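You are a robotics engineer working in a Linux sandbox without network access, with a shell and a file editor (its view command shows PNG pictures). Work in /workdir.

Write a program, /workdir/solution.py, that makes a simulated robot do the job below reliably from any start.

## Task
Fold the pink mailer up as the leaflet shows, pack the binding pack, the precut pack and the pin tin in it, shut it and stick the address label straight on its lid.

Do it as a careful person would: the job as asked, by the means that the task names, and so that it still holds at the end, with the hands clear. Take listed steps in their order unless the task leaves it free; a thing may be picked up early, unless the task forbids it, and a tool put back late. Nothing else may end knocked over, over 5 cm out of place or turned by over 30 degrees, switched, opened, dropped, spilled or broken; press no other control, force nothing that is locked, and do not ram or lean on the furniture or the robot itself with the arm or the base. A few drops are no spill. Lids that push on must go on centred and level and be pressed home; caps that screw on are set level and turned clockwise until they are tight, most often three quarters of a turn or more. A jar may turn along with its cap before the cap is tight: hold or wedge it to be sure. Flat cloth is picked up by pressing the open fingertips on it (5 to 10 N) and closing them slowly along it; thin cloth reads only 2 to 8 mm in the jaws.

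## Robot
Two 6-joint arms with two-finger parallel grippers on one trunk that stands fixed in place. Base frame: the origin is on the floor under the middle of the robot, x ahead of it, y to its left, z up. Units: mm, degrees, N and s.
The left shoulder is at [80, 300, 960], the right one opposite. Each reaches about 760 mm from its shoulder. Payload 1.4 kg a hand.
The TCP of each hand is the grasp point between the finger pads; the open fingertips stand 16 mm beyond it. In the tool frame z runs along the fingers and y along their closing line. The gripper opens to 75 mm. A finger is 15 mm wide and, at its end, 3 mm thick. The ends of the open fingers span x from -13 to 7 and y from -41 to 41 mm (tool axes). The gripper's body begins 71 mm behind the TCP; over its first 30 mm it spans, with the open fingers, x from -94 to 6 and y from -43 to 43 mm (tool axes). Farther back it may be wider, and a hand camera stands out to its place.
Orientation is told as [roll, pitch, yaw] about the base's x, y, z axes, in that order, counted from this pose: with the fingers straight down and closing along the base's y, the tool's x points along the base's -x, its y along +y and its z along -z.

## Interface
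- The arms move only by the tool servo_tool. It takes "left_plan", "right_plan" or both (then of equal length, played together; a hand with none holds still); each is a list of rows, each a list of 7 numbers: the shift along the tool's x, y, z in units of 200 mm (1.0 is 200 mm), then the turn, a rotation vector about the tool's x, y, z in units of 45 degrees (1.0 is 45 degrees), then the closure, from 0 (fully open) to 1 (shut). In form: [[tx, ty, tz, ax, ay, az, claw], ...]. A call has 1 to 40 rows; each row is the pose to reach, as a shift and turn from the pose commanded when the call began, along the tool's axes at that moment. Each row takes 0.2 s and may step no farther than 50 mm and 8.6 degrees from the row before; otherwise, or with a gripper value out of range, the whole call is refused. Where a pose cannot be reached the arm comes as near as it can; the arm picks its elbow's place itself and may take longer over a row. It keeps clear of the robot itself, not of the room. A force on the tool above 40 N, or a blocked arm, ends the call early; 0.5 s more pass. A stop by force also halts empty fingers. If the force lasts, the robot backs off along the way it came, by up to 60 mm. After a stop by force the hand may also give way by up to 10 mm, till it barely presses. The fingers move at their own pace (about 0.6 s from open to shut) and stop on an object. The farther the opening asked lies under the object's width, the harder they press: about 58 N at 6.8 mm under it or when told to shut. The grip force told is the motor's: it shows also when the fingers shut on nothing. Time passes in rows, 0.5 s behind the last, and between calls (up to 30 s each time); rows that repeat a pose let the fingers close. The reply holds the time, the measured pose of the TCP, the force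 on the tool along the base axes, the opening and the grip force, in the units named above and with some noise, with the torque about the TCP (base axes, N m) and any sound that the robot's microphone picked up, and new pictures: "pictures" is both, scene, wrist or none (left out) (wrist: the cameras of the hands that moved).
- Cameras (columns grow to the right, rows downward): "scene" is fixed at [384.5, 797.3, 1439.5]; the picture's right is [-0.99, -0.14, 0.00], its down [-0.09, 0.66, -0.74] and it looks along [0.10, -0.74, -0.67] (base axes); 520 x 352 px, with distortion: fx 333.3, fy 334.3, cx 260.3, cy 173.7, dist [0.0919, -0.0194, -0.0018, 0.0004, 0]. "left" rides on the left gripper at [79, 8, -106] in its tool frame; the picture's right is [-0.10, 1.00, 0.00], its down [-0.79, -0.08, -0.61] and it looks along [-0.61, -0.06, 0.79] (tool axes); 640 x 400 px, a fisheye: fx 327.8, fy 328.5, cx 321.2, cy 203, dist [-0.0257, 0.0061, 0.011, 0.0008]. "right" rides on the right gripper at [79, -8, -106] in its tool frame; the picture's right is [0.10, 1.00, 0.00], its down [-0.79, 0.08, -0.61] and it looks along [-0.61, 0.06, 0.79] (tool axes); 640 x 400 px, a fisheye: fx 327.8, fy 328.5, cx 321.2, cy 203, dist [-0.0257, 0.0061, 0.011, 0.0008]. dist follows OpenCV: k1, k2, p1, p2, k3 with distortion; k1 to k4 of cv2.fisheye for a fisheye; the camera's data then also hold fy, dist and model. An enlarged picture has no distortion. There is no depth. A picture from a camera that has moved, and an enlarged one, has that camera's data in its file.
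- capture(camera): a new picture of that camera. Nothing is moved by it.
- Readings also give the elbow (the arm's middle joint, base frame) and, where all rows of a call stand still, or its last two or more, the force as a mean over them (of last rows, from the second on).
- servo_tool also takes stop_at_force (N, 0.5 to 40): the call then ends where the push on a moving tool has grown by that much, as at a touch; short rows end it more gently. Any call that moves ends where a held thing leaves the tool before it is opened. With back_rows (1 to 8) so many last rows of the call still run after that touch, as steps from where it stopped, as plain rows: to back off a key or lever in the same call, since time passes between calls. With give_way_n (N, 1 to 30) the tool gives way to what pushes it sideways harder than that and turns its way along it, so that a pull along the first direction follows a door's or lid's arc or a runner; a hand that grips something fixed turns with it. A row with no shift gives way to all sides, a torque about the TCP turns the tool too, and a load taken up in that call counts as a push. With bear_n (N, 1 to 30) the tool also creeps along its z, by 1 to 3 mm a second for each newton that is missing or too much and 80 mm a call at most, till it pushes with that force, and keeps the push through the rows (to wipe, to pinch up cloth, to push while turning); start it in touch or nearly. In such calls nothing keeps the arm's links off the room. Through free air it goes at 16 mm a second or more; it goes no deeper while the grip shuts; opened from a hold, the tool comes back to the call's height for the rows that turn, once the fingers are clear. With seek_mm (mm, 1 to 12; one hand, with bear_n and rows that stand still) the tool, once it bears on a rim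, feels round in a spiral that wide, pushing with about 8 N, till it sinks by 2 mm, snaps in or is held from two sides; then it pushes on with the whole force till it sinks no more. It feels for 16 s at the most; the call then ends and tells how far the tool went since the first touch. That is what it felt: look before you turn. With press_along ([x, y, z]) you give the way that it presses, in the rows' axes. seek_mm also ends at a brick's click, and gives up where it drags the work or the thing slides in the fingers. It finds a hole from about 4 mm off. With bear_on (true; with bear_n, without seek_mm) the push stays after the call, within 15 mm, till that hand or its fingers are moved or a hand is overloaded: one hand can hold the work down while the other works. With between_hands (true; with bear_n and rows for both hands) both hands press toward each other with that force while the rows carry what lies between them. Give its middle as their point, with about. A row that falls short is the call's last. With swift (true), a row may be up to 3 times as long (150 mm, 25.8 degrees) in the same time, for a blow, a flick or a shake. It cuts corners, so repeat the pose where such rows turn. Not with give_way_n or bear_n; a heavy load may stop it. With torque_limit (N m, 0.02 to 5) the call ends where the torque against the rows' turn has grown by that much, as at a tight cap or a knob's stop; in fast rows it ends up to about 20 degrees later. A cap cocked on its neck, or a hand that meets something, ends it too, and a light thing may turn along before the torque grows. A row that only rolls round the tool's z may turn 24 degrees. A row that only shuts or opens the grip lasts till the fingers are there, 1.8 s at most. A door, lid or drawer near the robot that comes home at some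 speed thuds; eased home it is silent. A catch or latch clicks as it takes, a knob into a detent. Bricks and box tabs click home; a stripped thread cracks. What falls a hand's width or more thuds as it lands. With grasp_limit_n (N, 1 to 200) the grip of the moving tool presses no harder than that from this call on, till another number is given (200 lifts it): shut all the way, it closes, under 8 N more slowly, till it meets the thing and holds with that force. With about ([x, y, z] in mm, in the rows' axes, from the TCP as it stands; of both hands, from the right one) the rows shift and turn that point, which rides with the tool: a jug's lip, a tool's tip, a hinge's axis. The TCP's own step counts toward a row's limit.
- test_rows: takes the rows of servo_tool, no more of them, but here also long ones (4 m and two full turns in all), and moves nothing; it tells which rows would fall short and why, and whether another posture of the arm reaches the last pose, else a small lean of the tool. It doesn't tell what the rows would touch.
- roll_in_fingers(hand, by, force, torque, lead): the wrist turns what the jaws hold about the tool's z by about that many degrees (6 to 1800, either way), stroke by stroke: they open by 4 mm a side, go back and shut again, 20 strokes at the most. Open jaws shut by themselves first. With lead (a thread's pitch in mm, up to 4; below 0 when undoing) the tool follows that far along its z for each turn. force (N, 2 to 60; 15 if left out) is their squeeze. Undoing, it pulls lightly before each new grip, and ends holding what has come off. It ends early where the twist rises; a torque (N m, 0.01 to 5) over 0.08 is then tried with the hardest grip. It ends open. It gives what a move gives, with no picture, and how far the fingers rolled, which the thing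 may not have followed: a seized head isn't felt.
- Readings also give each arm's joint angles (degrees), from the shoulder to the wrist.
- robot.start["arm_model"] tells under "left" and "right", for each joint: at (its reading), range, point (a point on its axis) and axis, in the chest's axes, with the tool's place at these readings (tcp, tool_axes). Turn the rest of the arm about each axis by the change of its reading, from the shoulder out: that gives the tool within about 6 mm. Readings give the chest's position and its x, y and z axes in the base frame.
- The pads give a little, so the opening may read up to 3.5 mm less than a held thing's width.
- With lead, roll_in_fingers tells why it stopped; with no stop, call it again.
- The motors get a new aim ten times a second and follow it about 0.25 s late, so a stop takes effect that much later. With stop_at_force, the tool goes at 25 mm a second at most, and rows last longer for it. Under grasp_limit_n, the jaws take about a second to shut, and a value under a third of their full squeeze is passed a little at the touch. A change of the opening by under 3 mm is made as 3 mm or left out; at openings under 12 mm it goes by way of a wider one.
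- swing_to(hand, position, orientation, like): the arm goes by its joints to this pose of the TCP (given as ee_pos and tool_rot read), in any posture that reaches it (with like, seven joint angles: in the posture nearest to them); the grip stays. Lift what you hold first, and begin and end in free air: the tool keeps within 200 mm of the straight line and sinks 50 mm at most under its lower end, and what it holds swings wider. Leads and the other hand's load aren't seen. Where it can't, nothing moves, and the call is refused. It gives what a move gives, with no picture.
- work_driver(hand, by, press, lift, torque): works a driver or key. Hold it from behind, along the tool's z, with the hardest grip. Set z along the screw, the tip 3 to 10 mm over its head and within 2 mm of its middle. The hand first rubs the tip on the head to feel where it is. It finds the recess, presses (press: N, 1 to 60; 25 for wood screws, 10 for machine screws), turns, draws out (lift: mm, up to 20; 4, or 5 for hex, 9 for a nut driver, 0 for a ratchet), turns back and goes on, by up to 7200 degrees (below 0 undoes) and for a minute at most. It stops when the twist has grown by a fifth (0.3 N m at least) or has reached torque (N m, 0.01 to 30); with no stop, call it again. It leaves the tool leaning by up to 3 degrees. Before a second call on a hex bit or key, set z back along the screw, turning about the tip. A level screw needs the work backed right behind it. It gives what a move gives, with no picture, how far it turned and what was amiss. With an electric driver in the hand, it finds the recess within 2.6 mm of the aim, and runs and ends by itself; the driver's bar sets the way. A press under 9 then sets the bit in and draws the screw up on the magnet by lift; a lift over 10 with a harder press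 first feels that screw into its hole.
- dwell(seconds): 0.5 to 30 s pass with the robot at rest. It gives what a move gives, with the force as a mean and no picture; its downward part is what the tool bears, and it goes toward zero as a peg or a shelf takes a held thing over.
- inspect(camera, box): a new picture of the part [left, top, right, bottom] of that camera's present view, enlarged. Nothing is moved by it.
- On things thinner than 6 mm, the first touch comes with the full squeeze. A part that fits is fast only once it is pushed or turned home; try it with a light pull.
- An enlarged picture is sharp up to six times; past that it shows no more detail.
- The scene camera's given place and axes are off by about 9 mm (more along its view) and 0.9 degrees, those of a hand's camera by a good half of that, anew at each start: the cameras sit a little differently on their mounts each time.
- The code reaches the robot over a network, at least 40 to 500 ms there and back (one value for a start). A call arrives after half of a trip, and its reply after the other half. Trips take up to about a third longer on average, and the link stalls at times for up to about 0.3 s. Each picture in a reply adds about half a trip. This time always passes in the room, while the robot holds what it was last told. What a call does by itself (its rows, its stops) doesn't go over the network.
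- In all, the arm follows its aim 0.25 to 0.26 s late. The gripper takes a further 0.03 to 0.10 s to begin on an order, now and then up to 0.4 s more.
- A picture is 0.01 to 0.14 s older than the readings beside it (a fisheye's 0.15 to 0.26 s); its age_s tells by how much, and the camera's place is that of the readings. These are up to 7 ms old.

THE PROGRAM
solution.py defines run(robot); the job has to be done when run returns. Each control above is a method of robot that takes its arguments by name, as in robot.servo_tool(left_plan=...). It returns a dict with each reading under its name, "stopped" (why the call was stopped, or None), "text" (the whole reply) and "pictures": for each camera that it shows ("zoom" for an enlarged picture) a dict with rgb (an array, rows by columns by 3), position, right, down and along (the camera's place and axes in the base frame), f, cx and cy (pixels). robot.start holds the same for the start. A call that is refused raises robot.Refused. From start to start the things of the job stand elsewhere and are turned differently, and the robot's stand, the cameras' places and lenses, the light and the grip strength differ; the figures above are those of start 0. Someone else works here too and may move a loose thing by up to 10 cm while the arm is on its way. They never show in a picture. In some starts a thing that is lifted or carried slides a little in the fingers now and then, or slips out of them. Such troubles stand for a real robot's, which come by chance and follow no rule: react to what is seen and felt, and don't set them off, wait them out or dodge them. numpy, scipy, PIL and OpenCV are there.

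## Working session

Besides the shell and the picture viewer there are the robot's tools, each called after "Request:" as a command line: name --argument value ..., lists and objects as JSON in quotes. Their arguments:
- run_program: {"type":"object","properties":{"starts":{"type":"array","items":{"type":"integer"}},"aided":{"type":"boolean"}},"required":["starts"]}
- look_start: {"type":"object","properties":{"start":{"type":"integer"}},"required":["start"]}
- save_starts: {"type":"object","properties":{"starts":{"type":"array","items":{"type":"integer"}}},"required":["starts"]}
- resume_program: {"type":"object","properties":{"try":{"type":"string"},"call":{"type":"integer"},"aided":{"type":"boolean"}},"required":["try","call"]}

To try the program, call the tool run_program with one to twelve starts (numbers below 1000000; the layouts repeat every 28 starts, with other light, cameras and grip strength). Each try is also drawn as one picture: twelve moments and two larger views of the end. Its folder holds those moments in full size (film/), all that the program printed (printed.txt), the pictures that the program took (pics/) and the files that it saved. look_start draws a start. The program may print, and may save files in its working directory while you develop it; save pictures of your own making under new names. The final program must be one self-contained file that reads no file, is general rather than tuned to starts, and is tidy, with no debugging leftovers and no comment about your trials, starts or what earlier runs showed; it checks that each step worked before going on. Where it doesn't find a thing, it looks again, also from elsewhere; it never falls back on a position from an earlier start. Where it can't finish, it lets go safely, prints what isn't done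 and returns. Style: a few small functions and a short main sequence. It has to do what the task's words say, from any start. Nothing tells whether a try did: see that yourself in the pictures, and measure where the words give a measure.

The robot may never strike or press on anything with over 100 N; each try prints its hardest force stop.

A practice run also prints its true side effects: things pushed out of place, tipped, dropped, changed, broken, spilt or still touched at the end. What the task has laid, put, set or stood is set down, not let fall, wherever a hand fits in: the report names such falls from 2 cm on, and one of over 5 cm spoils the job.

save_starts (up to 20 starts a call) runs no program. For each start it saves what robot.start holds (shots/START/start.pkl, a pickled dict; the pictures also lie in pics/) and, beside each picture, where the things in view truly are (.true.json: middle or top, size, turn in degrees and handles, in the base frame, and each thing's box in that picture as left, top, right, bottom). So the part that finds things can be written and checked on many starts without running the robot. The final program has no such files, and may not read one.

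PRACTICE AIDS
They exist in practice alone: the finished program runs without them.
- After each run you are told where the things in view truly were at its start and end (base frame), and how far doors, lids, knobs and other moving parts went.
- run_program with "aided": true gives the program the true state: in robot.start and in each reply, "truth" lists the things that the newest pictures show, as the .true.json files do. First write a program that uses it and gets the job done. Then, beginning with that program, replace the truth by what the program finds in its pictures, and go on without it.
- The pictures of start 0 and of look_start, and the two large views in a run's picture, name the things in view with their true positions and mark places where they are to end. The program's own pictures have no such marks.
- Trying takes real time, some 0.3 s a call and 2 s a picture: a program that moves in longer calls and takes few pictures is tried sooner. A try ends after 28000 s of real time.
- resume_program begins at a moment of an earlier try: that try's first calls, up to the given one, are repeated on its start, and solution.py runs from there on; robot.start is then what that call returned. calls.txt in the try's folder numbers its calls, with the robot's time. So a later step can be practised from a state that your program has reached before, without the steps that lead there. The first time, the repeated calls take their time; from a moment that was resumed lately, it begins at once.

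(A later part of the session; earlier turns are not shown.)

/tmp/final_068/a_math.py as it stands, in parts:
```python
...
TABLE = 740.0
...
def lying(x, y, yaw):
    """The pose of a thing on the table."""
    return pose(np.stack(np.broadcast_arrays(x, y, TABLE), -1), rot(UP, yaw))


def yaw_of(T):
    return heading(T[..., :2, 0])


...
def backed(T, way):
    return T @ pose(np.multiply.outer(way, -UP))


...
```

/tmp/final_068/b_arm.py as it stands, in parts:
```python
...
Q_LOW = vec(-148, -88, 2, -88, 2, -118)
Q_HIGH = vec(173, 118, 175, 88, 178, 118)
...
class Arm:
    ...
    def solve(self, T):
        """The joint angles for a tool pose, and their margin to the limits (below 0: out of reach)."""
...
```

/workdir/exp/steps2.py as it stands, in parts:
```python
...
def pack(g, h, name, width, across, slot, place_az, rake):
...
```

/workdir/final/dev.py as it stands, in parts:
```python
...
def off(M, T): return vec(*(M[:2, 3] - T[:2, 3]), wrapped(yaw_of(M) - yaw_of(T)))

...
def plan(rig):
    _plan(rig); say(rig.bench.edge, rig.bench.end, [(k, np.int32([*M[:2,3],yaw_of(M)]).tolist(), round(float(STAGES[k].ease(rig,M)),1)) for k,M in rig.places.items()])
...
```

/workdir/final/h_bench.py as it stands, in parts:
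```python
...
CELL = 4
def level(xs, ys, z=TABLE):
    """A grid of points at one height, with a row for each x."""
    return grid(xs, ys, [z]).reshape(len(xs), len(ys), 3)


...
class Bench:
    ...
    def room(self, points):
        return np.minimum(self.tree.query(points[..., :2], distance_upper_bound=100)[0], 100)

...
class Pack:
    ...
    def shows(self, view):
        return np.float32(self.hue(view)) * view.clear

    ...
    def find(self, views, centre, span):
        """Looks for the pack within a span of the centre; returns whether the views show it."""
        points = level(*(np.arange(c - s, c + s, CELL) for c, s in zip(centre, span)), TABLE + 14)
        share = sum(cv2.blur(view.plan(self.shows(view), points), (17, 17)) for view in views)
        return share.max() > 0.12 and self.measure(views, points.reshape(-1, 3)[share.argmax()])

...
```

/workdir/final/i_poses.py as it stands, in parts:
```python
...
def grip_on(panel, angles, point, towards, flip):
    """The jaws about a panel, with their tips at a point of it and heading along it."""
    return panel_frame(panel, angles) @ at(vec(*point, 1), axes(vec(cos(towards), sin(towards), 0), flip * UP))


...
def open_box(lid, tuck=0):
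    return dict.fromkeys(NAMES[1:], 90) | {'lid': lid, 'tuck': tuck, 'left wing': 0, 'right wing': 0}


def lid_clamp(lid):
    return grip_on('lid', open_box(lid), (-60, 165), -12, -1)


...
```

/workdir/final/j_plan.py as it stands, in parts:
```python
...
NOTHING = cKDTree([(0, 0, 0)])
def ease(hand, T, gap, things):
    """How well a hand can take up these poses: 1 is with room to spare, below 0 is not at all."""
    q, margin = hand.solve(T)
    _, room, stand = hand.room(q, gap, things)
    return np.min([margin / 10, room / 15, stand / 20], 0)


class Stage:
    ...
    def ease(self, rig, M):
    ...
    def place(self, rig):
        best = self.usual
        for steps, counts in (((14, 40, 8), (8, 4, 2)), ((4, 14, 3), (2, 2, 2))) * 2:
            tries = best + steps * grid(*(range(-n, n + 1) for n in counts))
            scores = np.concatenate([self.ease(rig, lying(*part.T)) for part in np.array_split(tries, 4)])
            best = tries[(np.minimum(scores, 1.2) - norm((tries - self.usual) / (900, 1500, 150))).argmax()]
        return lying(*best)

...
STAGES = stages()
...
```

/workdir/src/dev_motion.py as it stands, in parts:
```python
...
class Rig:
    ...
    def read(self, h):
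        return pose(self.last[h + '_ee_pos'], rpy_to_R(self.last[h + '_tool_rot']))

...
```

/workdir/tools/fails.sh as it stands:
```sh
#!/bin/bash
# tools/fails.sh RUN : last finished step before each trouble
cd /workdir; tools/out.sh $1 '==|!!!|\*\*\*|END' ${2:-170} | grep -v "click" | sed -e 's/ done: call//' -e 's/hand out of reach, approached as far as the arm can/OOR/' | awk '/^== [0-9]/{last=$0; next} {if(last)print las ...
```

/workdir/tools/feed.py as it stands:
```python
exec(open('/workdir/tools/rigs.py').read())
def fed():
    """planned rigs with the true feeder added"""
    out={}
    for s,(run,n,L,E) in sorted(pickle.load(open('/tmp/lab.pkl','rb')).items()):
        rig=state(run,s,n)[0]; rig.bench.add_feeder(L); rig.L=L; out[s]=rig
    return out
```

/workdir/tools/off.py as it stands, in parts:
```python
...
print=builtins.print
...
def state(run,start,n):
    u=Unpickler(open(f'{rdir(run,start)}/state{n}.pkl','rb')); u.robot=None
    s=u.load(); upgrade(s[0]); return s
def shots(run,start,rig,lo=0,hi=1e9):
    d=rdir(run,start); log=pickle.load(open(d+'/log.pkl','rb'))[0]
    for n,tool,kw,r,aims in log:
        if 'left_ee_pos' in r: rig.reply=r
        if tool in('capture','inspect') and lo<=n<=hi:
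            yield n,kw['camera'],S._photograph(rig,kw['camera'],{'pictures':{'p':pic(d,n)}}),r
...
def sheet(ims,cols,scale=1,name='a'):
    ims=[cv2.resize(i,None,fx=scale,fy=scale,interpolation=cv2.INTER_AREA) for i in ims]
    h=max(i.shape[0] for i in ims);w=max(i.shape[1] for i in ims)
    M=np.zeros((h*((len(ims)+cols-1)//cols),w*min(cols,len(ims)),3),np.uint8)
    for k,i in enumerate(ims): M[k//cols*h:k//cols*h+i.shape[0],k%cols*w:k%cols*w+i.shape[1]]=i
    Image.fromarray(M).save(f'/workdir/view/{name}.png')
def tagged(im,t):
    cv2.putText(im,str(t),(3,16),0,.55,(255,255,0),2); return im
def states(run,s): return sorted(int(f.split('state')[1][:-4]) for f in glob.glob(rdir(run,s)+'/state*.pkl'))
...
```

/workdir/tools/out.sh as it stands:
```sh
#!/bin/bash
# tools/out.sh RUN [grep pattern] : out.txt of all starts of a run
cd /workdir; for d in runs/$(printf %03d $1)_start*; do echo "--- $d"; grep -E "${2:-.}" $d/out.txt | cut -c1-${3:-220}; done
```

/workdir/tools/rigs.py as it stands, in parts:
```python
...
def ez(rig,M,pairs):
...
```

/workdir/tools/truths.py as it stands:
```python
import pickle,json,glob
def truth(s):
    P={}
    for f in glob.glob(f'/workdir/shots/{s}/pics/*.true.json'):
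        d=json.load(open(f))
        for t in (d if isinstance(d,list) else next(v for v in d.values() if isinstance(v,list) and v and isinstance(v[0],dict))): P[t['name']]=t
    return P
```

```bash
cd /workdir; tools/fails.sh 71 230
```

```text
--- runs/071_start0
== 11 pack the precut pack 737 t=1572 cpu=35 mem=214
   [738] !!! the left hand cannot reach its work ['fold_tuck:2011', 'hold_lid:1973', 'take_hold:1614', 'approach:1597', 'travel:458', 'move:418', 'move:516', 'motor_pose:414']
   [748] !!! the left hand cannot reach its work ['fold_tuck:2011', 'hold_lid:1973', 'take_hold:1614', 'approach:1597', 'travel:458', 'move:418', 'move:516', 'motor_pose:414']
   [758] !!! the left hand cannot reach its work ['fold_tuck:2011', 'hold_lid:1973', 'take_hold:1614', 'approach:1597', 'travel:458', 'move:418', 'move:516', 'motor_pose:414']
== FAILED in fold the tuck at call 764: Failed('fold_tuck failed 3 times') ['attempt:2243']
--- runs/071_start11
== 1 find the packs 149 t=322 cpu=17 mem=214
   [200] !!! the binding pack was not found ['move_aside:1495', 'park:1488', 'put_on_table:1455', 'find_pack:1130']
   [242] !!! the binding pack was not found ['move_aside:1495', 'park:1487', 'pick:1425', 'find_pack:1130']
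   [319] !!! the binding pack was not found ['move_aside:1495', 'park:1488', 'put_on_table:1455', 'find_pack:1130']
== FAILED in move the binding pack aside at call 325: Failed('move_aside failed 3 times') ['attempt:2243']
--- runs/071_start18
== 15 fold the left wing 815 t=1661 cpu=45 mem=212
   [876] !!! the lid stands at 55 degrees ['shut:2065']
== 19 check lid and label 1013 t=2053 cpu=54 mem=212
[1020] peek END true [436 -57 741 -72   0] off [11.2  6.9  0.6] lw=93 lid=91(87) tuck=88 rw=90
--- runs/071_start21
== 10 pack the pin tin 668 t=1358 cpu=43 mem=214
   [676] !!! the precut pack is not between the fingers ['stow:1957', 'pick:1433']
== 15 fold the left wing 870 t=1794 cpu=59 mem=214
   [929] !!! the lid stands at 56 degrees ['shut:2065']
== 19 check lid and label 1066 t=2185 cpu=68 mem=214
[1073] peek END true [450 -65 741 -74   0] off [ 2.7 16.7  2.1] lw=90(95) lid=91(86) tuck=88 rw=98
--- runs/071_start22
== 19 check lid and label 941 t=1852 cpu=42 mem=214
[948] peek END true [433 -41 741 -77   0] off [ -4.7 -12.7  -2. ] rw=90 lid=91 lw=92 tuck=89
--- runs/071_start24
== 19 check lid and label 920 t=1680 cpu=47 mem=214
[927] peek END true [415 -45 741 -78   0] off [ 3.5  2.3 -0.1] lw=89 lid=91(85) tuck=89(92) rw=89
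--- runs/071_start26
== 19 check lid and label 947 t=1742 cpu=63 mem=213
[956] peek END true [429 -56 741 -65   0] off [1.8 6.5 0.7] rw=90 lid=91(86) lw=91 tuck=89
--- runs/071_start27
== 8 build the right wall 552 t=1037 cpu=30 mem=212
   [569] !!! the binding pack is not between the fingers ['stow:1957', 'pick:1433']
   [615] !!! the binding pack was not found ['stow:1952', 'find_pack:1130']
   [661] !!! the binding pack was not found ['stow:1952', 'find_pack:1130']
== FAILED in pack the binding pack at call 667: Failed('stow failed 3 times') ['attempt:2243']
--- runs/071_start3
== 19 check lid and label 922 t=1864 cpu=52 mem=214
[929] peek END true [431 -41 741 -79   0] off [-7.4 -5.  -1. ] lw=93 lid=91 tuck=88 rw=90
--- runs/071_start7
== 1 find the packs 147 t=364 cpu=19 mem=214
   [155] !!! the binding pack is not between the fingers ['move_aside:1495', 'park:1487', 'pick:1433']
== 9 pack the binding pack 658 t=1435 cpu=33 mem=214
   [672] *** {'stopped': 'stopped in row 7 (left hand): the held thing left the tool; the commanded pose is now the measured one'}
   [672] !!! stopped in row 7 (left hand): the held thing left the tool; the commanded pose is now the measured one ['stow:1958', 'approach:1597', 'travel:458', 'move:418', 'move:526']
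== 15 fold the left wing 855 t=1879 cpu=44 mem=214
   [911] !!! the lid stands at 56 degrees ['shut:2065']
== 19 check lid and label 1044 t=2283 cpu=54 mem=214
[1053] peek END true [457 -67 741 -73   0] off [-10.1   4.5   0.8] rw=89 lw=93(98) lid=91 tuck=88
--- runs/071_start8
== 19 check lid and label 892 t=1966 cpu=60 mem=212
[899] peek END true [429 -39 741 -80   0] off [ 4.8 -4.6 -0.9] lw=92 tuck=89 lid=91 rw=91
--- runs/071_start9
== 9 pack the binding pack 702 t=1464 cpu=42 mem=213
   [712] !!! the pin tin is not between the fingers ['stow:1957', 'pick:1433']
== 11 pack the precut pack 780 t=1622 cpu=48 mem=213
   [781] !!! the left hand cannot reach its work ['fold_tuck:2011', 'hold_lid:1973', 'take_hold:1614', 'approach:1597', 'travel:458', 'move:418', 'move:516', 'motor_pose:414']
   [791] !!! the left hand cannot reach its work ['fold_tuck:2011', 'hold_lid:1973', 'take_hold:1614', 'approach:1597', 'travel:458', 'move:418', 'move:516', 'motor_pose:414']
   [799] !!! the left hand cannot reach its work ['fold_tuck:2011', 'hold_lid:1973', 'take_hold:1614', 'approach:1597', 'travel:458', 'move:418', 'move:516', 'motor_pose:414']
== FAILED in fold the tuck at call 807: Failed('fold_tuck failed 3 times') ['attempt:2243']
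```

```bash
cd /workdir
for s in 0 9; do grep -E "^\[[0-9. -]+\] [0-9]+ \[" runs/071_start$s/out.txt | cut -c1-300; tail -9 runs/071_start$s/out.txt | cut -c1-150; done; echo; tail -12 runs/071_start11/out.txt | cut -c1-200; echo;  tail -12 runs/071_start27/out.txt | cut -c1-200; cat tools/pics.py
```

```text
[290.   0.] 466 [('front', [478, 34, 7], 0.7), ('regrip', [404, 114, -42], 1.3), ('back', [419, 130, -49], 1.2), ('left', [444, 130, -72], 1.2), ('right', [420, -72, -107], 1.2), ('packing', [383, 52, -83], 1.0), ('shutting', [419, -80, -80], 0.9)]
[738] look 131/0.90 true [391  58 741 -82   0] off [-8.5 -6.6 -1.5] lid=-41
   [738] !!! the left hand cannot reach its work ['fold_tuck:2011', 'hold_lid:1973', 'take_hold:1614', 'approach:1597', 'travel:458', 'move:418', 'mov
[747] look 140/0.93 true [391  58 741 -82   0] off [-8.4 -6.5 -1.4] lid=-41
[748] look 138/0.91 true [391  58 741 -82   0] off [-8.4 -6.5 -1.4] lid=-41
   [748] !!! the left hand cannot reach its work ['fold_tuck:2011', 'hold_lid:1973', 'take_hold:1614', 'approach:1597', 'travel:458', 'move:418', 'mov
[757] look 139/0.90 true [391  58 741 -82   0] off [-8.4 -6.6 -1.3] lid=-41
[758] look 135/0.92 true [391  58 741 -82   0] off [-8.3 -6.7 -1.3] lid=-41
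   [758] !!! the left hand cannot reach its work ['fold_tuck:2011', 'hold_lid:1973', 'take_hold:1614', 'approach:1597', 'travel:458', 'move:418', 'mov
== FAILED in fold the tuck at call 764: Failed('fold_tuck failed 3 times') ['attempt:2243']
[184.  -0.] 470 [('front', [372, 72, 13], 1.3), ('regrip', [368, 58, -45], 1.2), ('back', [335, 52, -67], 0.8), ('left', [450, 62, -72], 1.2), ('right', [420, 100, -104], 1.2), ('packing', [347, 40, -88], 0.9), ('shutting', [425, -54, -77], 1.2)]
[781] look 143/0.75 true [367  35 741 -90   0] off [-18.5   6.1   1.5] lid=-44
   [781] !!! the left hand cannot reach its work ['fold_tuck:2011', 'hold_lid:1973', 'take_hold:1614', 'approach:1597', 'travel:458', 'move:418', 'mov
[790] look 137/0.71 true [367  35 741 -90   0] off [-18.4   5.9   1.4] lid=-44
[791] look 141/0.72 true [367  35 741 -90   0] off [-18.4   5.9   1.4] lid=-44
   [791] !!! the left hand cannot reach its work ['fold_tuck:2011', 'hold_lid:1973', 'take_hold:1614', 'approach:1597', 'travel:458', 'move:418', 'mov
[798] look 139/0.71 true [367  35 741 -90   0] off [-18.4   5.9   1.4] lid=-44
[799] look 141/0.71 true [367  35 741 -90   0] off [-18.4   5.9   1.4] lid=-44
   [799] !!! the left hand cannot reach its work ['fold_tuck:2011', 'hold_lid:1973', 'take_hold:1614', 'approach:1597', 'travel:458', 'move:418', 'mov
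== FAILED in fold the tuck at call 807: Failed('fold_tuck failed 3 times') ['attempt:2243']

== 0 find the mailer done: call 111 t=231 cpu=6 mem=141
[147] label [600.0, -227.0, 815.0] -83.0 tilt 0 in box [286.5 357.7  75. ] 36.0 off [-10.3   5.7   0.8] 0.93 gap 74.9
[292.   0.] 468 [('front', [482, 8, 10], 1.0), ('regrip', [402, 32, -50], 1.2), ('back', [423, 48, -57], 1.2), ('left', [442, 62, -72], 1.3), ('right', [440, -100, -112], 1.3), ('packing', [423, -26, 
== 1 find the packs done: call 149 t=322 cpu=17 mem=214
[167] put binding pack right [ 680 -340    0] true [693.0, -351.0, 748.0] 0 in box [349.8 499.2   8. ]
   [200] !!! the binding pack was not found ['move_aside:1495', 'park:1488', 'put_on_table:1455', 'find_pack:1130']
[207] look 254/0.92 true [ 426  197  741 -119    0] off [-7.8 -2.5  0.4] 
   [242] !!! the binding pack was not found ['move_aside:1495', 'park:1487', 'pick:1425', 'find_pack:1130']
[249] look 253/0.92 true [ 426  197  741 -119    0] off [-7.8 -2.4  0.3] 
[286] put binding pack right [ 680 -340    0] true [698.0, -351.0, 748.0] 0 in box [347.4 503.6   8. ]
   [319] !!! the binding pack was not found ['move_aside:1495', 'park:1488', 'put_on_table:1455', 'find_pack:1130']
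== FAILED in move the binding pack aside at call 325: Failed('move_aside failed 3 times') ['attempt:2243']

== 8 build the right wall done: call 552 t=1037 cpu=30 mem=212
[553] look 150/0.96 true [ 450   -2  741 -101    0] off [  1.  -15.1  -2.4] lid=-42
   [569] !!! the binding pack is not between the fingers ['stow:1957', 'pick:1433']
[578] look 143/0.97 true [427 -14 741 -76   0] off [  1.3 -14.5  -1.6] lid=-43
[579] look 146/0.99 true [427 -14 741 -76   0] off [  1.3 -14.6  -1.6] lid=-43
[584] look 214/0.94 true [427 -14 741 -76   0] off [  2.  -14.8  -1.6] lid=-43
   [615] !!! the binding pack was not found ['stow:1952', 'find_pack:1130']
[624] look 141/0.96 true [427 -14 741 -76   0] off [  1.3 -14.7  -1.6] lid=-43
[625] look 146/0.99 true [427 -14 741 -76   0] off [  1.4 -14.6  -1.6] lid=-43
[630] look 200/0.88 true [427 -14 741 -76   0] off [  1.6 -14.2  -1.5] lid=-43
   [661] !!! the binding pack was not found ['stow:1952', 'find_pack:1130']
== FAILED in pack the binding pack at call 667: Failed('stow failed 3 times') ['attempt:2243']
exec(open('/workdir/tools/off.py').read())
run,st=int(sys.argv[1]),int(sys.argv[2]); ns=list(map(int,sys.argv[3:]))
d=rdir(run,st); log=pickle.load(open(d+'/log.pkl','rb'))[0]
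caps=[(e[0],e[2]['camera']) for e in log if e[1] in('capture','inspect')]
ims=[]
for n in ns:
    k,cam=min(caps,key=lambda c:abs(c[0]-n)); p=pic(d,k); im=p['rgb']
    if cam!='scene': im=im[::-1,::-1].copy()
    s=520/im.shape[1]; ims.append(tagged(cv2.resize(im,None,fx=s,fy=s),f'{k} {cam}'))
sheet(ims,3)
```

```bash
cd /workdir && python3 tools/pics.py 71 11 169 170 180 185 190 195 && cp view/a.png view/b.png && python3 tools/pics.py 71 27 563 585 600 605 610 613
```

```text
(no output)
```

View /workdir/view/b.png

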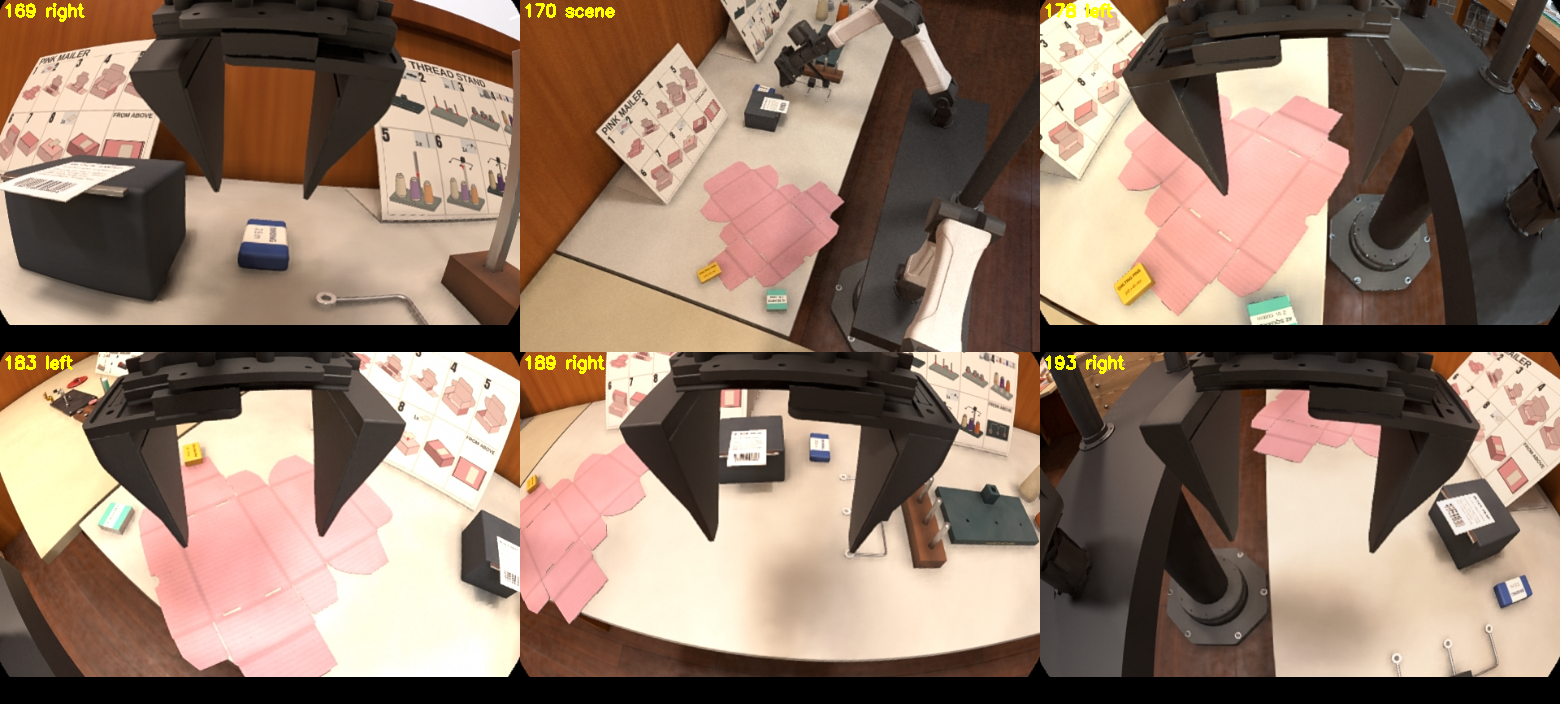

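View /workdir/view/a.png

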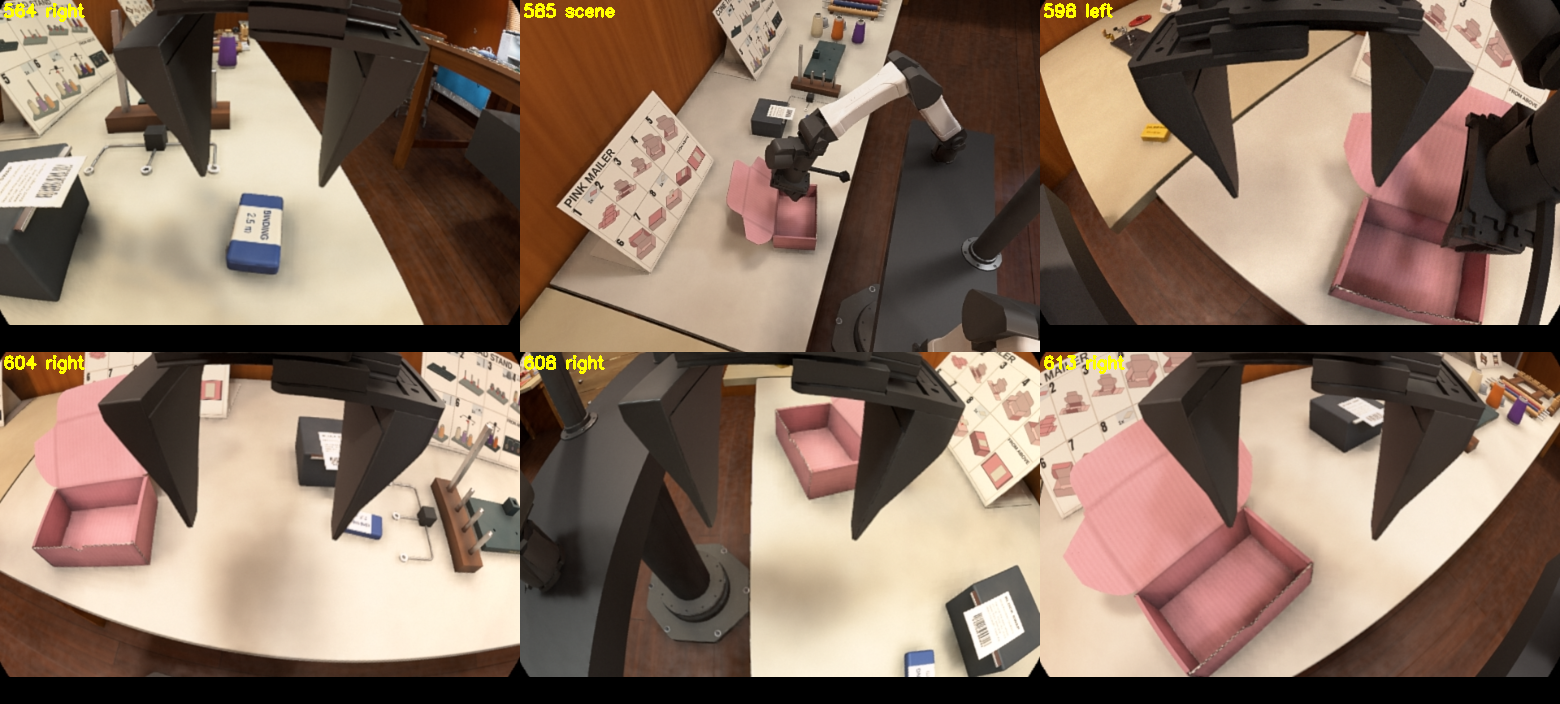

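```bash
cd /workdir && cat > /tmp/e4.py <<'EOF'
exec(open('/workdir/tools/off.py').read())
rig=state(71,11,149)[0]; pack=rig.packs[0]; ims=[]
for n,cam,v,r in shots(71,11,rig,168,200):
    if n not in (169,170,189,193): continue
    m=pack.shows(v); im=v.rgb.copy(); im[m>.5]=(0,255,0)
    ims.append(tagged(im[::-1,::-1].copy() if v.fisheye else im,n))
    points = level(*(np.arange(c - s, c + s, CELL) for c, s in zip((490, 60), (290, 570))), TABLE + 14)
    share=cv2.blur(v.plan(m,points),(17,17)); print(n,share.max(),points.reshape(-1,3)[share.argmax()],pack.find([v],(490, 60), (290, 570)),pack.find([v],(680, -340), (60, 60)), rig.tints[cam])
sheet(ims,2)
EOF
python3 /tmp/e4.py
```

```text
169 0.32976386 [ 636. -358.  754.] False False [1.14 1.   0.89]
170 0.14888017 [ 684. -362.  754.] False False [1.13 1.   0.88]
189 0.25851536 [ 632. -354.  754.] False False [1.14 1.   0.89]
193 0.24243079 [ 632. -354.  754.] False False [1.14 1.   0.89]
```

View /workdir/view/a.png

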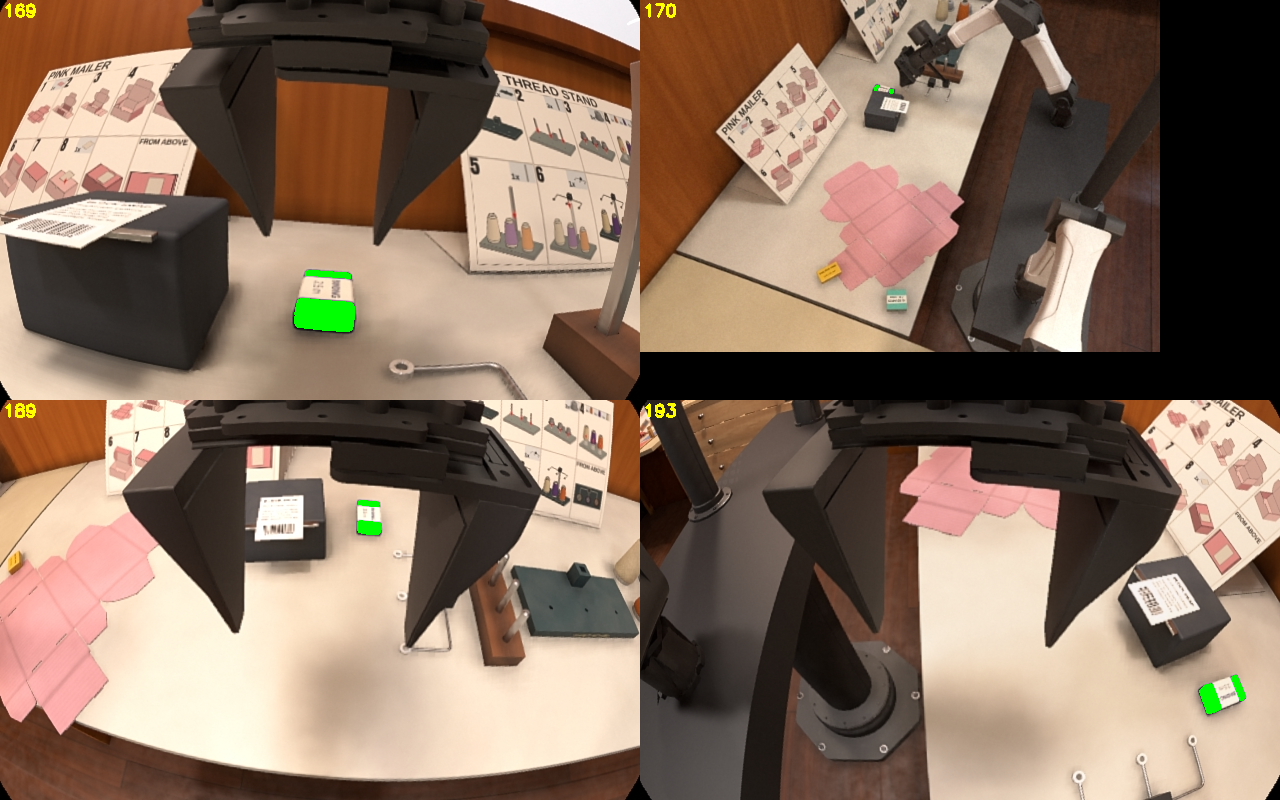

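```bash
cd /workdir && cat > /tmp/e5.py <<'EOF'
exec(open('/workdir/tools/feed.py').read())
from multiprocessing import Pool
R=fed()
for s in (0,3,7,8,11,9,26,18,21,22,24,27): R[s]=state(71,s,states(71,s)[1])[0]
st=STAGES['packing']; print(len(st.pairs))
st.pairs[7]=(backed(lid_clamp(-42),90),None)
def one(s):
    rig=R[s]; M=st.place(rig)
    return f"{s:2d} {np.int32([*M[:2,3],yaw_of(M)]).tolist()} {st.ease(rig,M):.1f} {ez(rig,M,st.pairs)}"
with Pool(2) as p:
    for o in p.map(one,sorted(R)): print(o[:260])
EOF
python3 /tmp/e5.py
```

```text
14
 0 [399, 2, -80] 1.0 r57/99 | r44/99 | l46/99 | l35/99 | l52/99 | l33/99 | l57/60 | l10/99 | l27/99 r27/99 g199 | l27/99 r25/99 g117 | l27/99 r44/99 g77 | l21/99 r10/99 g231 | l21/99 r12/99 g189 | l21/99 r18/99 g115
 1 [369, 56, -72] 1.1 r48/76 | r37/99 | l70/99 | l55/99 | l62/99 | l41/99 | l42/22 | l11/99 | l21/91 r22/99 g203 | l21/91 r19/99 g131 | l21/91 r37/99 g85 | l19/99 r12/99 g232 | l19/99 r14/99 g191 | l19/99 r20/99 g118
 2 [425, -40, -77] 0.8 r61/99 | r47/99 | l23/99 | l13/99 | l33/99 | l22/99 | l64/83 | l8/99 | l29/99 r14/99 g200 | l29/99 r21/99 g131 | l29/99 r38/99 g84 | l27/99 r11/94 g227 | l27/99 r14/99 g187 | l27/99 r17/99 g113
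 3 [373, 80, -69] 0.8 r38/82 | r27/99 | l67/99 | l56/99 | l61/99 | l41/99 | l39/24 | l8/99 | l19/87 r12/99 g203 | l19/87 r8/99 g129 | l19/87 r25/99 g83 | l15/99 r11/99 g233 | l15/99 r13/99 g193 | l15/99 r19/99 g119
 4 [425, -40, -77] 0.8 r60/99 | r47/99 | l23/99 | l13/99 | l33/99 | l22/99 | l61/83 | l8/99 | l31/99 r14/99 g203 | l31/99 r21/99 g133 | l31/99 r39/99 g88 | l26/99 r11/92 g233 | l26/99 r10/99 g193 | l26/99 r13/99 g119
 5 [443, -28, -77] 0.7 r50/99 | r38/99 | l20/95 | l10/99 | l29/99 | l18/99 | l59/96 | l7/99 | l31/99 r8/99 g203 | l31/99 r12/99 g133 | l31/99 r30/99 g88 | l24/99 r8/87 g233 | l24/99 r12/99 g192 | l24/99 r15/99 g119
 6 [385, 68, -71] 0.7 r39/93 | r27/99 | l71/99 | l53/99 | l59/99 | l39/99 | l43/38 | l7/99 | l21/99 r13/99 g203 | l21/99 r9/99 g131 | l21/99 r26/99 g85 | l15/99 r12/99 g233 | l15/99 r14/99 g193 | l15/99 r20/99 g119
 7 [369, 68, -71] 0.9 r43/77 | r32/99 | l67/99 | l59/99 | l62/99 | l45/99 | l40/22 | l9/99 | l20/89 r18/99 g198 | l20/89 r14/99 g129 | l20/89 r32/99 g81 | l16/99 r13/99 g233 | l16/99 r15/99 g193 | l16/99 r21/99 g118
 8 [425, -40, -77] 0.9 r61/99 | r47/99 | l23/99 | l14/99 | l33/99 | l22/99 | l61/82 | l9/99 | l32/99 r14/99 g203 | l32/99 r21/99 g129 | l32/99 r38/99 g88 | l27/99 r11/94 g231 | l27/99 r11/99 g190 | l27/99 r13/99 g117
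 9 [359, -14, -85] 0.8 r68/59 | r49/88 | l55/99 | l43/99 | l60/99 | l41/99 | l53/26 | l8/99 | l23/99 r32/99 g191 | l23/99 r35/99 g121 | l23/99 r53/99 g72 | l17/99 r11/99 g233 | l17/99 r14/99/t14 g191 | l17/99 r22/99 g115
10 [369, 80, -69] 0.9 r39/77 | r28/99 | l65/99 | l56/99 | l60/99 | l42/99 | l38/20 | l9/99 | l18/84 r14/99 g203 | l18/84 r10/99 g130 | l18/84 r27/99 g84 | l15/99 r13/99 g233 | l15/99 r15/99 g192 | l15/99 r21/99 g117
11 [425, -40, -77] 0.9 r60/99 | r47/99 | l23/96 | l13/99 | l33/99 | l21/99 | l65/83 | l9/99 | l28/99 r14/99 g201 | l28/99 r21/99 g130 | l28/99 r39/99 g81 | l28/99 r11/90 g233 | l28/99 r12/99 g193 | l28/99 r14/99 g119
12 [411, -40, -85] 0.8 r65/99 | r49/99 | l28/99 | l18/99 | l36/99 | l25/99 | l68/78 | l8/89 | l27/99 r26/99 g199 | l27/99 r30/99 g120 | l27/99 r48/99 g77 | l20/99 r14/99 g224 | l20/99 r16/99 g183 | l20/99 r22/99 g108
13 [425, -40, -77] 0.8 r61/99 | r45/99 | l23/98 | l13/99 | l33/99 | l21/99 | l60/79 | l8/99 | l33/99 r12/99 g203 | l33/99 r19/99 g133 | l33/99 r37/99 g88 | l26/99 r9/93 g233 | l26/99 r12/99 g193 | l26/99 r15/99 g119
14 [375, -66, -79] 0.9 r62/77 | r50/99 | l31/99 | l21/99 | l42/99 | l30/99 | l57/31 | l9/99 | l22/99 r19/99 g202 | l22/99 r26/99 g133 | l22/99 r43/99 g88 | l29/99 r9/99 g233 | l29/99 r9/99 g193 | l29/99 r11/99 g119
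15 [425, -40, -77] 0.7 r60/99 | r48/99 | l23/97 | l13/99 | l33/99 | l21/99 | l63/83 | l7/99 | l30/99 r16/99 g203 | l30/99 r20/99 g132 | l30/99 r39/99 g86 | l25/99 r12/90 g233 | l25/99 r13/99 g193 | l25/99 r16/99 g119
16 [369, 80, -69] 0.9 r39/78 | r28/99 | l65/99 | l57/99 | l60/99 | l42/99 | l38/20 | l9/99 | l18/85 r14/99 g203 | l18/85 r10/99 g131 | l18/85 r27/99 g85 | l17/99 r12/99 g233 | l17/99 r14/99 g193 | l17/99 r20/99 g119
17 [431, -40, -77] 0.4 r58/99 | r45/99 | l21/97 | l12/99 | l31/99 | l20/99 | l64/89 | l4/99 | l29/99 r12/99 g203 | l29/99 r19/99 g133 | l29/99 r37/99 g88 | l22/99 r8/92 g233 | l22/99 r10/99 g193 | l22/99 r13/99 g119
18 [419, -40, -77] 0.7 r62/99 | r43/99 | l25/99 | l16/99 | l35/99 | l24/99 | l62/70 | l7/99 | l30/99 r11/99 g203 | l30/99 r17/99 g133 | l30/99 r35/99 g88 | l25/99 r8/96 g232 | l25/99 r13/99 g193 | l25/99 r16/99 g119
19 [419, -40, -77] 0.8 r63/99 | r44/99 | l25/99 | l16/99 | l35/99 | l24/99 | l61/70 | l8/99 | l31/99 r12/99 g203 | l31/99 r18/99 g133 | l31/99 r36/99 g88 | l27/99 r9/94 g233 | l27/99 r11/99 g193 | l27/99 r13/99 g119
20 [369, 80, -69] 0.8 r39/78 | r28/99 | l64/99 | l60/99 | l59/99 | l46/99 | l37/18 | l8/99 | l17/82 r14/99 g203 | l17/82 r10/99 g133 | l17/82 r27/99 g88 | l14/99 r15/99 g233 | l14/99 r17/99 g193 | l14/99 r23/99 g119
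21 [369, 66, -72] 1.0 r44/76 | r33/99 | l69/99 | l58/99 | l63/99 | l43/99 | l41/21 | l10/99 | l22/94 r16/99 g203 | l22/94 r16/99 g133 | l22/94 r34/99 g88 | l17/99 r14/99 g233 | l17/99 r17/99 g193 | l17/99 r23/99 g119
22 [417, -54, -77] 0.8 r68/99 | r53/99 | l21/97 | l11/99 | l31/99 | l20/99 | l60/75 | l8/99 | l30/99 r19/99 g203 | l30/99 r26/99 g128 | l30/99 r43/99 g85 | l27/99 r8/93 g233 | l27/99 r12/99 g192 | l27/99 r14/99 g117
23 [405, -26, -74] 0.7 r64/99 | r46/99 | l35/99 | l25/99 | l46/99 | l28/99 | l60/56 | l7/99 | l26/99 r13/99 g203 | l26/99 r20/99 g133 | l26/99 r38/99 g88 | l27/99 r8/95/t19 g233 | l27/99 r11/99 g193 | l27/99 r13/99 g119
24 [371, 52, -72] 0.9 r49/78 | r37/99 | l71/99 | l53/99 | l60/99 | l39/99 | l43/21 | l9/99 | l21/93 r18/99 g203 | l21/93 r18/99 g133 | l21/93 r37/99 g88 | l19/99 r13/99 g233 | l19/99 r15/99 g193 | l19/99 r22/99 g119
25 [425, -40, -77] 0.4 r61/99 | r48/99 | l23/99 | l13/99 | l33/99 | l22/99 | l64/83 | l4/99 | l29/99 r15/99 g203 | l29/99 r22/99 g133 | l29/99 r40/99 g88 | l22/99 r12/94 g233 | l22/99 r12/99 g193 | l22/99 r15/99 g119
26 [377, -40, -77] 0.7 r68/81 | r49/99 | l40/99 | l30/99 | l51/99 | l33/99 | l60/33 | l7/99 | l21/99 r19/99 g203 | l21/99 r26/99 g133 | l21/99 r43/99 g88 | l27/99 r13/99 g233 | l27/99 r12/99/t12 g193 | l27/99 r16/99/t11 g119
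27 [397, -42, -75] 0.6 r71/99 | r53/99 | l33/99 | l23/99 | l43/99 | l29/99 | l60/53 | l6/99 | l24/99 r20/99 g203 | l24/99 r27/99 g133 | l24/99 r43/99 g88 | l27/99 r8/98 g233 | l27/99 r7/99 g193 | l27/99 r9/99 g119
```

```bash
cd /workdir && cat > /tmp/e6.py <<'EOF'
exec(open('/workdir/tools/feed.py').read())
for s,M in ((0,lying(383,52,-83)),(9,lying(347,40,-88)),(27,lying(425,-40,-77)),(3,lying(375,-50,-79))):
    rig=state(71,s,states(71,s)[1])[0]; h=rig.left
    print(s)
    for hd in (-30,-20,-12,-4,4,12):
        out=[]
        for lid,way in ((-42,90),(-42,45),(-42,0),(-8,0),(15,0),(-8,90)):
            T=M@backed(grip_on('lid',open_box(lid),(-60,165),hd,-1),way); q,m=h.solve(T)
            k=np.argmin(np.minimum(q-Q_LOW,Q_HIGH-q))
            out.append(f'{m:4.0f}(J{k+1}={q[k]:.0f}) st{min(99,h.room(q,40,NOTHING)[2]):.0f}')
        print('  ',hd,' | '.join(out))
EOF
python3 /tmp/e6.py
```

```text
0
   -30  -37(J4=124) st61 |  -18(J4=105) st76 |    1(J4=86) st88 |   31(J5=30) st99 |   37(J5=37) st99 |   27(J5=30) st99
   -20  -26(J4=113) st75 |   -6(J4=93) st88 |   16(J5=15) st97 |   21(J5=21) st99 |   26(J5=26) st99 |   17(J5=20) st99
   -12  -23(J4=110) st79 |   -0(J4=87) st91 |    9(J5=9) st99 |   14(J5=13) st99 |   17(J5=17) st99 |    2(J6=-112) st99
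   -4  -31(J4=118) st75 |    1(J5=4) st91 |    5(J5=4) st99 |    8(J5=8) st99 |   10(J5=10) st99 |  -30(J6=-144) st99
   4  -67(J4=154) st61 |  -57(J4=-143) st75 |  -21(J4=-107) st91 |  -38(J4=-125) st96 |  -48(J4=-135) st96 |  -55(J4=142) st77
   12  -86(J4=-172) st59 |  -57(J4=-144) st72 |  -39(J4=-126) st81 |  -65(J4=-152) st78 |  -83(J4=-169) st75 |  -77(J4=163) st62
9
   -30  -34(J4=126) st60 |  -10(J4=102) st83 |    7(J4=86) st92 |   28(J5=30) st99 |   34(J5=36) st99 |   24(J4=64) st99
   -20  -20(J4=112) st80 |   -3(J4=95) st90 |   14(J4=74) st98 |   18(J5=20) st99 |   22(J5=24) st99 |   11(J6=-104) st99
   -12  -19(J4=111) st82 |   -0(J4=93) st91 |    7(J5=9) st99 |   10(J5=13) st99 |   13(J5=15) st99 |   -5(J6=-121) st99
   -4  -26(J4=118) st77 |   -8(J4=101) st86 |    1(J5=3) st99 |    3(J5=6) st99 |    5(J5=7) st99 |  -35(J6=-151) st99
   4  -51(J4=143) st66 |  -97(J4=-176) st66 |  -35(J4=-116) st89 |  -58(J4=-138) st92 |  -73(J4=-153) st89 |  -48(J6=168) st81
   12  -82(J4=173) st58 |  -75(J4=-155) st69 |  -53(J4=-133) st79 |  -81(J4=-161) st76 |  -88(J4=179) st73 |  -62(J4=154) st64
27
   -30   -2(J4=87) st83 |   11(J5=22) st93 |   18(J5=22) st97 |   34(J5=39) st99 |   47(J5=51) st99 |   29(J5=33) st99
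   -20   10(J5=15) st99 |   11(J5=16) st99 |   14(J5=18) st99 |   28(J5=32) st99 |   38(J5=42) st99 |   20(J5=24) st99
   -12    6(J5=10) st99 |    9(J5=13) st99 |   13(J5=18) st99 |   24(J5=28) st99 |   31(J4=-57) st99 |   13(J5=18) st99
   -4    5(J5=9) st99 |   11(J5=15) st99 |   16(J5=21) st99 |   20(J4=-70) st99 |   11(J4=-78) st99 |    9(J5=13) st99
   4  -11(J4=-100) st96 |   -5(J4=-94) st97 |    1(J4=-88) st96 |   -7(J4=-96) st99 |  -12(J4=-101) st99 |  -22(J4=-111) st99
   12  -33(J4=-121) st83 |  -23(J4=-112) st86 |  -15(J4=-104) st88 |  -28(J4=-117) st90 |  -34(J4=-123) st90 |  -51(J4=-139) st79
3
   -30   13(J4=74) st99 |   18(J5=22) st99 |   18(J5=22) st99 |   36(J5=39) st99 |   41(J3=134) st99 |   30(J5=33) st99
   -20   11(J5=15) st99 |   12(J5=15) st99 |   14(J5=18) st99 |   29(J5=33) st99 |   36(J3=139) st99 |   20(J5=24) st99
   -12    6(J5=10) st99 |   10(J5=13) st99 |   14(J5=18) st99 |   25(J5=29) st99 |   24(J4=-64) st99 |   14(J5=17) st99
   -4    5(J5=9) st99 |   12(J5=15) st99 |   15(J4=-73) st99 |   11(J4=-76) st99 |    2(J4=-85) st99 |    9(J5=13) st99
   4  -22(J4=-109) st97 |  -15(J4=-102) st99 |   -9(J4=-96) st99 |  -16(J4=-103) st99 |  -21(J4=-108) st99 |  -34(J4=-120) st99
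   12  -44(J4=-131) st82 |  -34(J4=-120) st86 |  -25(J4=-112) st89 |  -37(J4=-124) st91 |  -43(J4=-130) st90 |  -62(J4=-149) st78
```

```bash
cd /workdir; for s in 7 18 21 22 24 26 3 8; do echo "--- $s"; awk '/^== 13/{f=1} /^== 16/{f=0} f' runs/071_start$s/out.txt | grep -v "^==" | tail -n +4 | head -7 | cut -c1-140; done; cat tools/hook.py
```

```text
--- 7
[850] peek wrap_flap true [442 -74 741 -79   0] off [-9.   5.9  2. ] rw=89 lw=156(45) lid=-8 tuck=70
[855] look 137/0.74 true [442 -74 741 -79   0] off [-8.9  5.   1.3] rw=89 lw=93 lid=-8 tuck=70
[862] look 206/0.86 true [443 -73 741 -79   0] off [-9.6  3.6  1.1] rw=89 lw=93 lid=-7 tuck=69
[868] look 195/0.88 true [443 -73 741 -79   0] off [-9.1  3.3  1.2] rw=89 lw=93 lid=-7 tuck=69
[883] peek hook_lid true [453 -67 741 -75   0] off [-19.1  -2.7  -2.8] rw=89 lw=93 lid=73(45) tuck=88(70)
[911] look 471/0.92 true [452 -68 741 -76   0] off [-9.8  3.9  1.3] rw=89 lw=93(98) lid=55 tuck=56
   [911] !!! the lid stands at 56 degrees ['shut:2065']
--- 18
[807] peek wrap_flap true [420 -62 741 -76   0] off [9.3 5.6 1.3] lw=154(45) lid=-6 tuck=67 rw=90
[815] look 293/0.80 true [420 -62 741 -76   0] off [11.9  4.8  0.6] lw=93(90) lid=-6 tuck=67 rw=90
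[822] look 243/0.92 true [420 -62 741 -76   0] off [12.9  4.1  0.3] lw=93 lid=-6 tuck=65 rw=90
[827] look 217/0.89 true [420 -62 741 -76   0] off [14.6  5.6  0.5] lw=93 lid=-6 tuck=65 rw=90
[848] peek hook_lid true [433 -56 741 -74   0] off [ 1.6 -0.4 -1.5] lw=93 lid=71(45) tuck=92(68) rw=90
[876] look 409/0.96 true [432 -58 741 -74   0] off [12.6  6.1  0.5] lw=93 lid=54 tuck=55 rw=90
   [876] !!! the lid stands at 55 degrees ['shut:2065']
--- 21
[862] peek wrap_flap true [433 -72 741 -78   0] off [-5.8 14.5  3.5] lw=150(45) lid=-3(-8) tuck=63(69) rw=98
[870] look 214/0.74 true [433 -72 741 -78   0] off [ 4.8 16.1  2.7] lw=90 lid=-3 tuck=63(67) rw=98
[877] look 213/0.92 true [433 -72 741 -78   0] off [ 3.7 14.4  2.2] lw=90 lid=-3 tuck=63 rw=98
[883] look 187/0.91 true [433 -72 741 -78   0] off [ 4.4 15.   2.4] lw=90 lid=-3 tuck=63 rw=98
[900] peek hook_lid true [448 -65 741 -76   0] off [-10.6   8.    0.4] lw=90 lid=72(45) tuck=81(65) rw=98
[929] look 473/0.97 true [447 -66 741 -76   0] off [ 3.2 16.5  2.1] lw=90(94) lid=55 tuck=56 rw=98
   [929] !!! the lid stands at 56 degrees ['shut:2065']
--- 22
[803] peek wrap_flap true [428 -42 741 -77   0] off [ -3.3 -11.8  -1.8] rw=90 lid=-8 lw=154(45) tuck=70
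[808] look 179/0.79 true [428 -42 741 -77   0] off [ -4.1 -12.2  -2.1] rw=90 lid=-8 lw=92(89) tuck=70
[815] look 284/0.92 true [428 -42 741 -77   0] off [ -3.7 -12.2  -2.1] rw=90 lid=-8 lw=92 tuck=69
[820] look 261/0.94 true [428 -42 741 -77   0] off [ -3.2 -11.6  -2.1] rw=90 lid=-8 lw=92 tuck=69
[842] peek hook_lid true [436 -39 741 -76   0] off [-11.2 -14.6  -3.1] rw=90 lid=70(45) lw=92 tuck=111(69)
[858] look 126/0.97 true [433 -40 741 -77   0] off [ -4.6 -13.3  -2.1] rw=90 lid=91(87) lw=92 tuck=89
--- 24
[793] peek wrap_flap true [410 -46 741 -79   0] off [-0.7  1.4  0.4] lw=149(45) lid=-5 tuck=67 rw=89
[798] look 140/0.81 true [411 -47 741 -79   0] off [4.3 2.7 0.2] lw=89 lid=-5 tuck=67 rw=89
[805] look 228/0.94 true [411 -47 741 -79   0] off [4.2 3.5 0.1] lw=89 lid=-5 tuck=67 rw=89
[810] look 206/0.93 true [411 -47 741 -79   0] off [6.  3.4 0.2] lw=89 lid=-5 tuck=67 rw=89
[825] peek hook_lid true [414 -46 741 -79   0] off [3.  2.4 0.2] lw=89 lid=70(45) tuck=115(68) rw=89
[839] look 98/0.99 true [415 -45 741 -78   0] off [ 4.1  2.4 -0. ] lw=89 lid=91(85) tuck=88(92) rw=89
--- 26
[805] peek wrap_flap true [424 -62 741 -66   0] off [-4.1  7.4  1.4] rw=90 lid=-5 lw=152(45) tuck=66
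[813] look 238/0.69 true [424 -62 741 -66   0] off [1.1 8.3 0.6] rw=90 lid=-5 lw=91 tuck=66
[821] look 214/0.80 true [424 -62 741 -66   0] off [1.6 7.2 0.6] rw=90 lid=-5 lw=91 tuck=65
[826] look 206/0.85 true [424 -62 741 -66   0] off [2.2 7.  0.7] rw=90 lid=-5 lw=91 tuck=65
[848] peek hook_lid true [430 -56 741 -65   0] off [-3.8  1.  -0.3] rw=90 lid=70(45) lw=91 tuck=104(66)
[863] look 110/0.96 true [430 -56 741 -65   0] off [0.9 6.4 0.6] rw=90 lid=91(85) lw=91 tuck=89
--- 3
[781] peek wrap_flap true [429 -40 741 -77   0] off [-5.3 -4.5 -1.3] lw=155(45) lid=-8 tuck=73 rw=90
[789] look 198/0.80 true [430 -41 741 -78   0] off [-7.6 -4.7 -0.5] lw=93 lid=-8 tuck=73 rw=90
[796] look 231/0.88 true [430 -41 741 -78   0] off [-7.  -5.2 -0.7] lw=93 lid=-7 tuck=71 rw=90
[802] look 232/0.93 true [430 -41 741 -78   0] off [-7.  -4.4 -0.6] lw=93 lid=-7 tuck=71 rw=90
[824] peek hook_lid true [434 -39 741 -77   0] off [-11.   -6.4  -1.6] lw=93 lid=69(45) tuck=114(72) rw=90
[841] look 123/1.00 true [432 -40 741 -79   0] off [-8.1 -5.7 -1. ] lw=93 lid=91 tuck=89 rw=90
--- 8
[755] peek wrap_flap true [427 -39 741 -79   0] off [ 5.7 -3.4  0.4] lw=155(45) tuck=70 lid=-7 rw=91
[760] look 133/0.76 true [428 -40 741 -79   0] off [ 5.8 -3.5 -0.4] lw=92 tuck=70 lid=-7 rw=91
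[767] look 224/0.98 true [428 -39 741 -79   0] off [ 5.  -4.3 -0.5] lw=92 tuck=69 lid=-7 rw=91
[773] look 219/0.96 true [428 -39 741 -79   0] off [ 6.5 -5.3 -0.5] lw=92 tuck=69 lid=-7 rw=91
[790] peek hook_lid true [433 -37 741 -79   0] off [ 1.5 -7.3 -0.5] lw=92 tuck=115(70) lid=70(45) rw=91
[811] look 126/0.99 true [430 -39 741 -80   0] off [ 4.2 -4.5 -0.9] lw=92 tuck=89 lid=91(87) rw=91
exec(open('/workdir/tools/off.py').read())
run,st,lo,hi=map(int,sys.argv[1:5])
rig=state(run,st,[n for n in states(run,st) if n<=lo][-1])[0]; Dev.rig=rig; hand=rig.right
log=pickle.load(open(rdir(run,st)+'/log.pkl','rb'))[0]
est=[l for l in open(rdir(run,st)+'/out.txt') if '] look' in l and int(l[1:l.index(']')])<=lo][-1]
offs=np.array(est.split('off [')[1].split(']')[0].split(),float); M=None; A={}
for n,tool,kw,r,aims in log:
    T={t['name'].replace('pink mailer ',''):t for t in r.get('truth') or []}
    A|={k:t.get('now') for k,t in T.items()}
    if 'pink mailer' in T: m=T['pink mailer']; M=lying(m['centre'][0]+offs[0],m['centre'][1]+offs[1],m['yaw']+offs[2])
    if lo<=n<=hi and 'left_ee_pos' in r:
        rig.reply=r; g=hand.opening(); P=inv(M)@hand.pose(); Q=inv(M)@hand.forward(hand.joints(aims['right'][0]))
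        f=lambda P,s:np.int32(apply(P,finger(s*g/2)))
        print(n,tool[:5],'gap',g,round(aims['right'][1]),'front',f(P,1),'aim',f(Q,1),'rear',f(P,-1),[A.get(k) for k in ('lid','tuck flap','back wall')],np.int32([*m['centre'],m['yaw'],m['tilt']]), 'T' if T else '')
```

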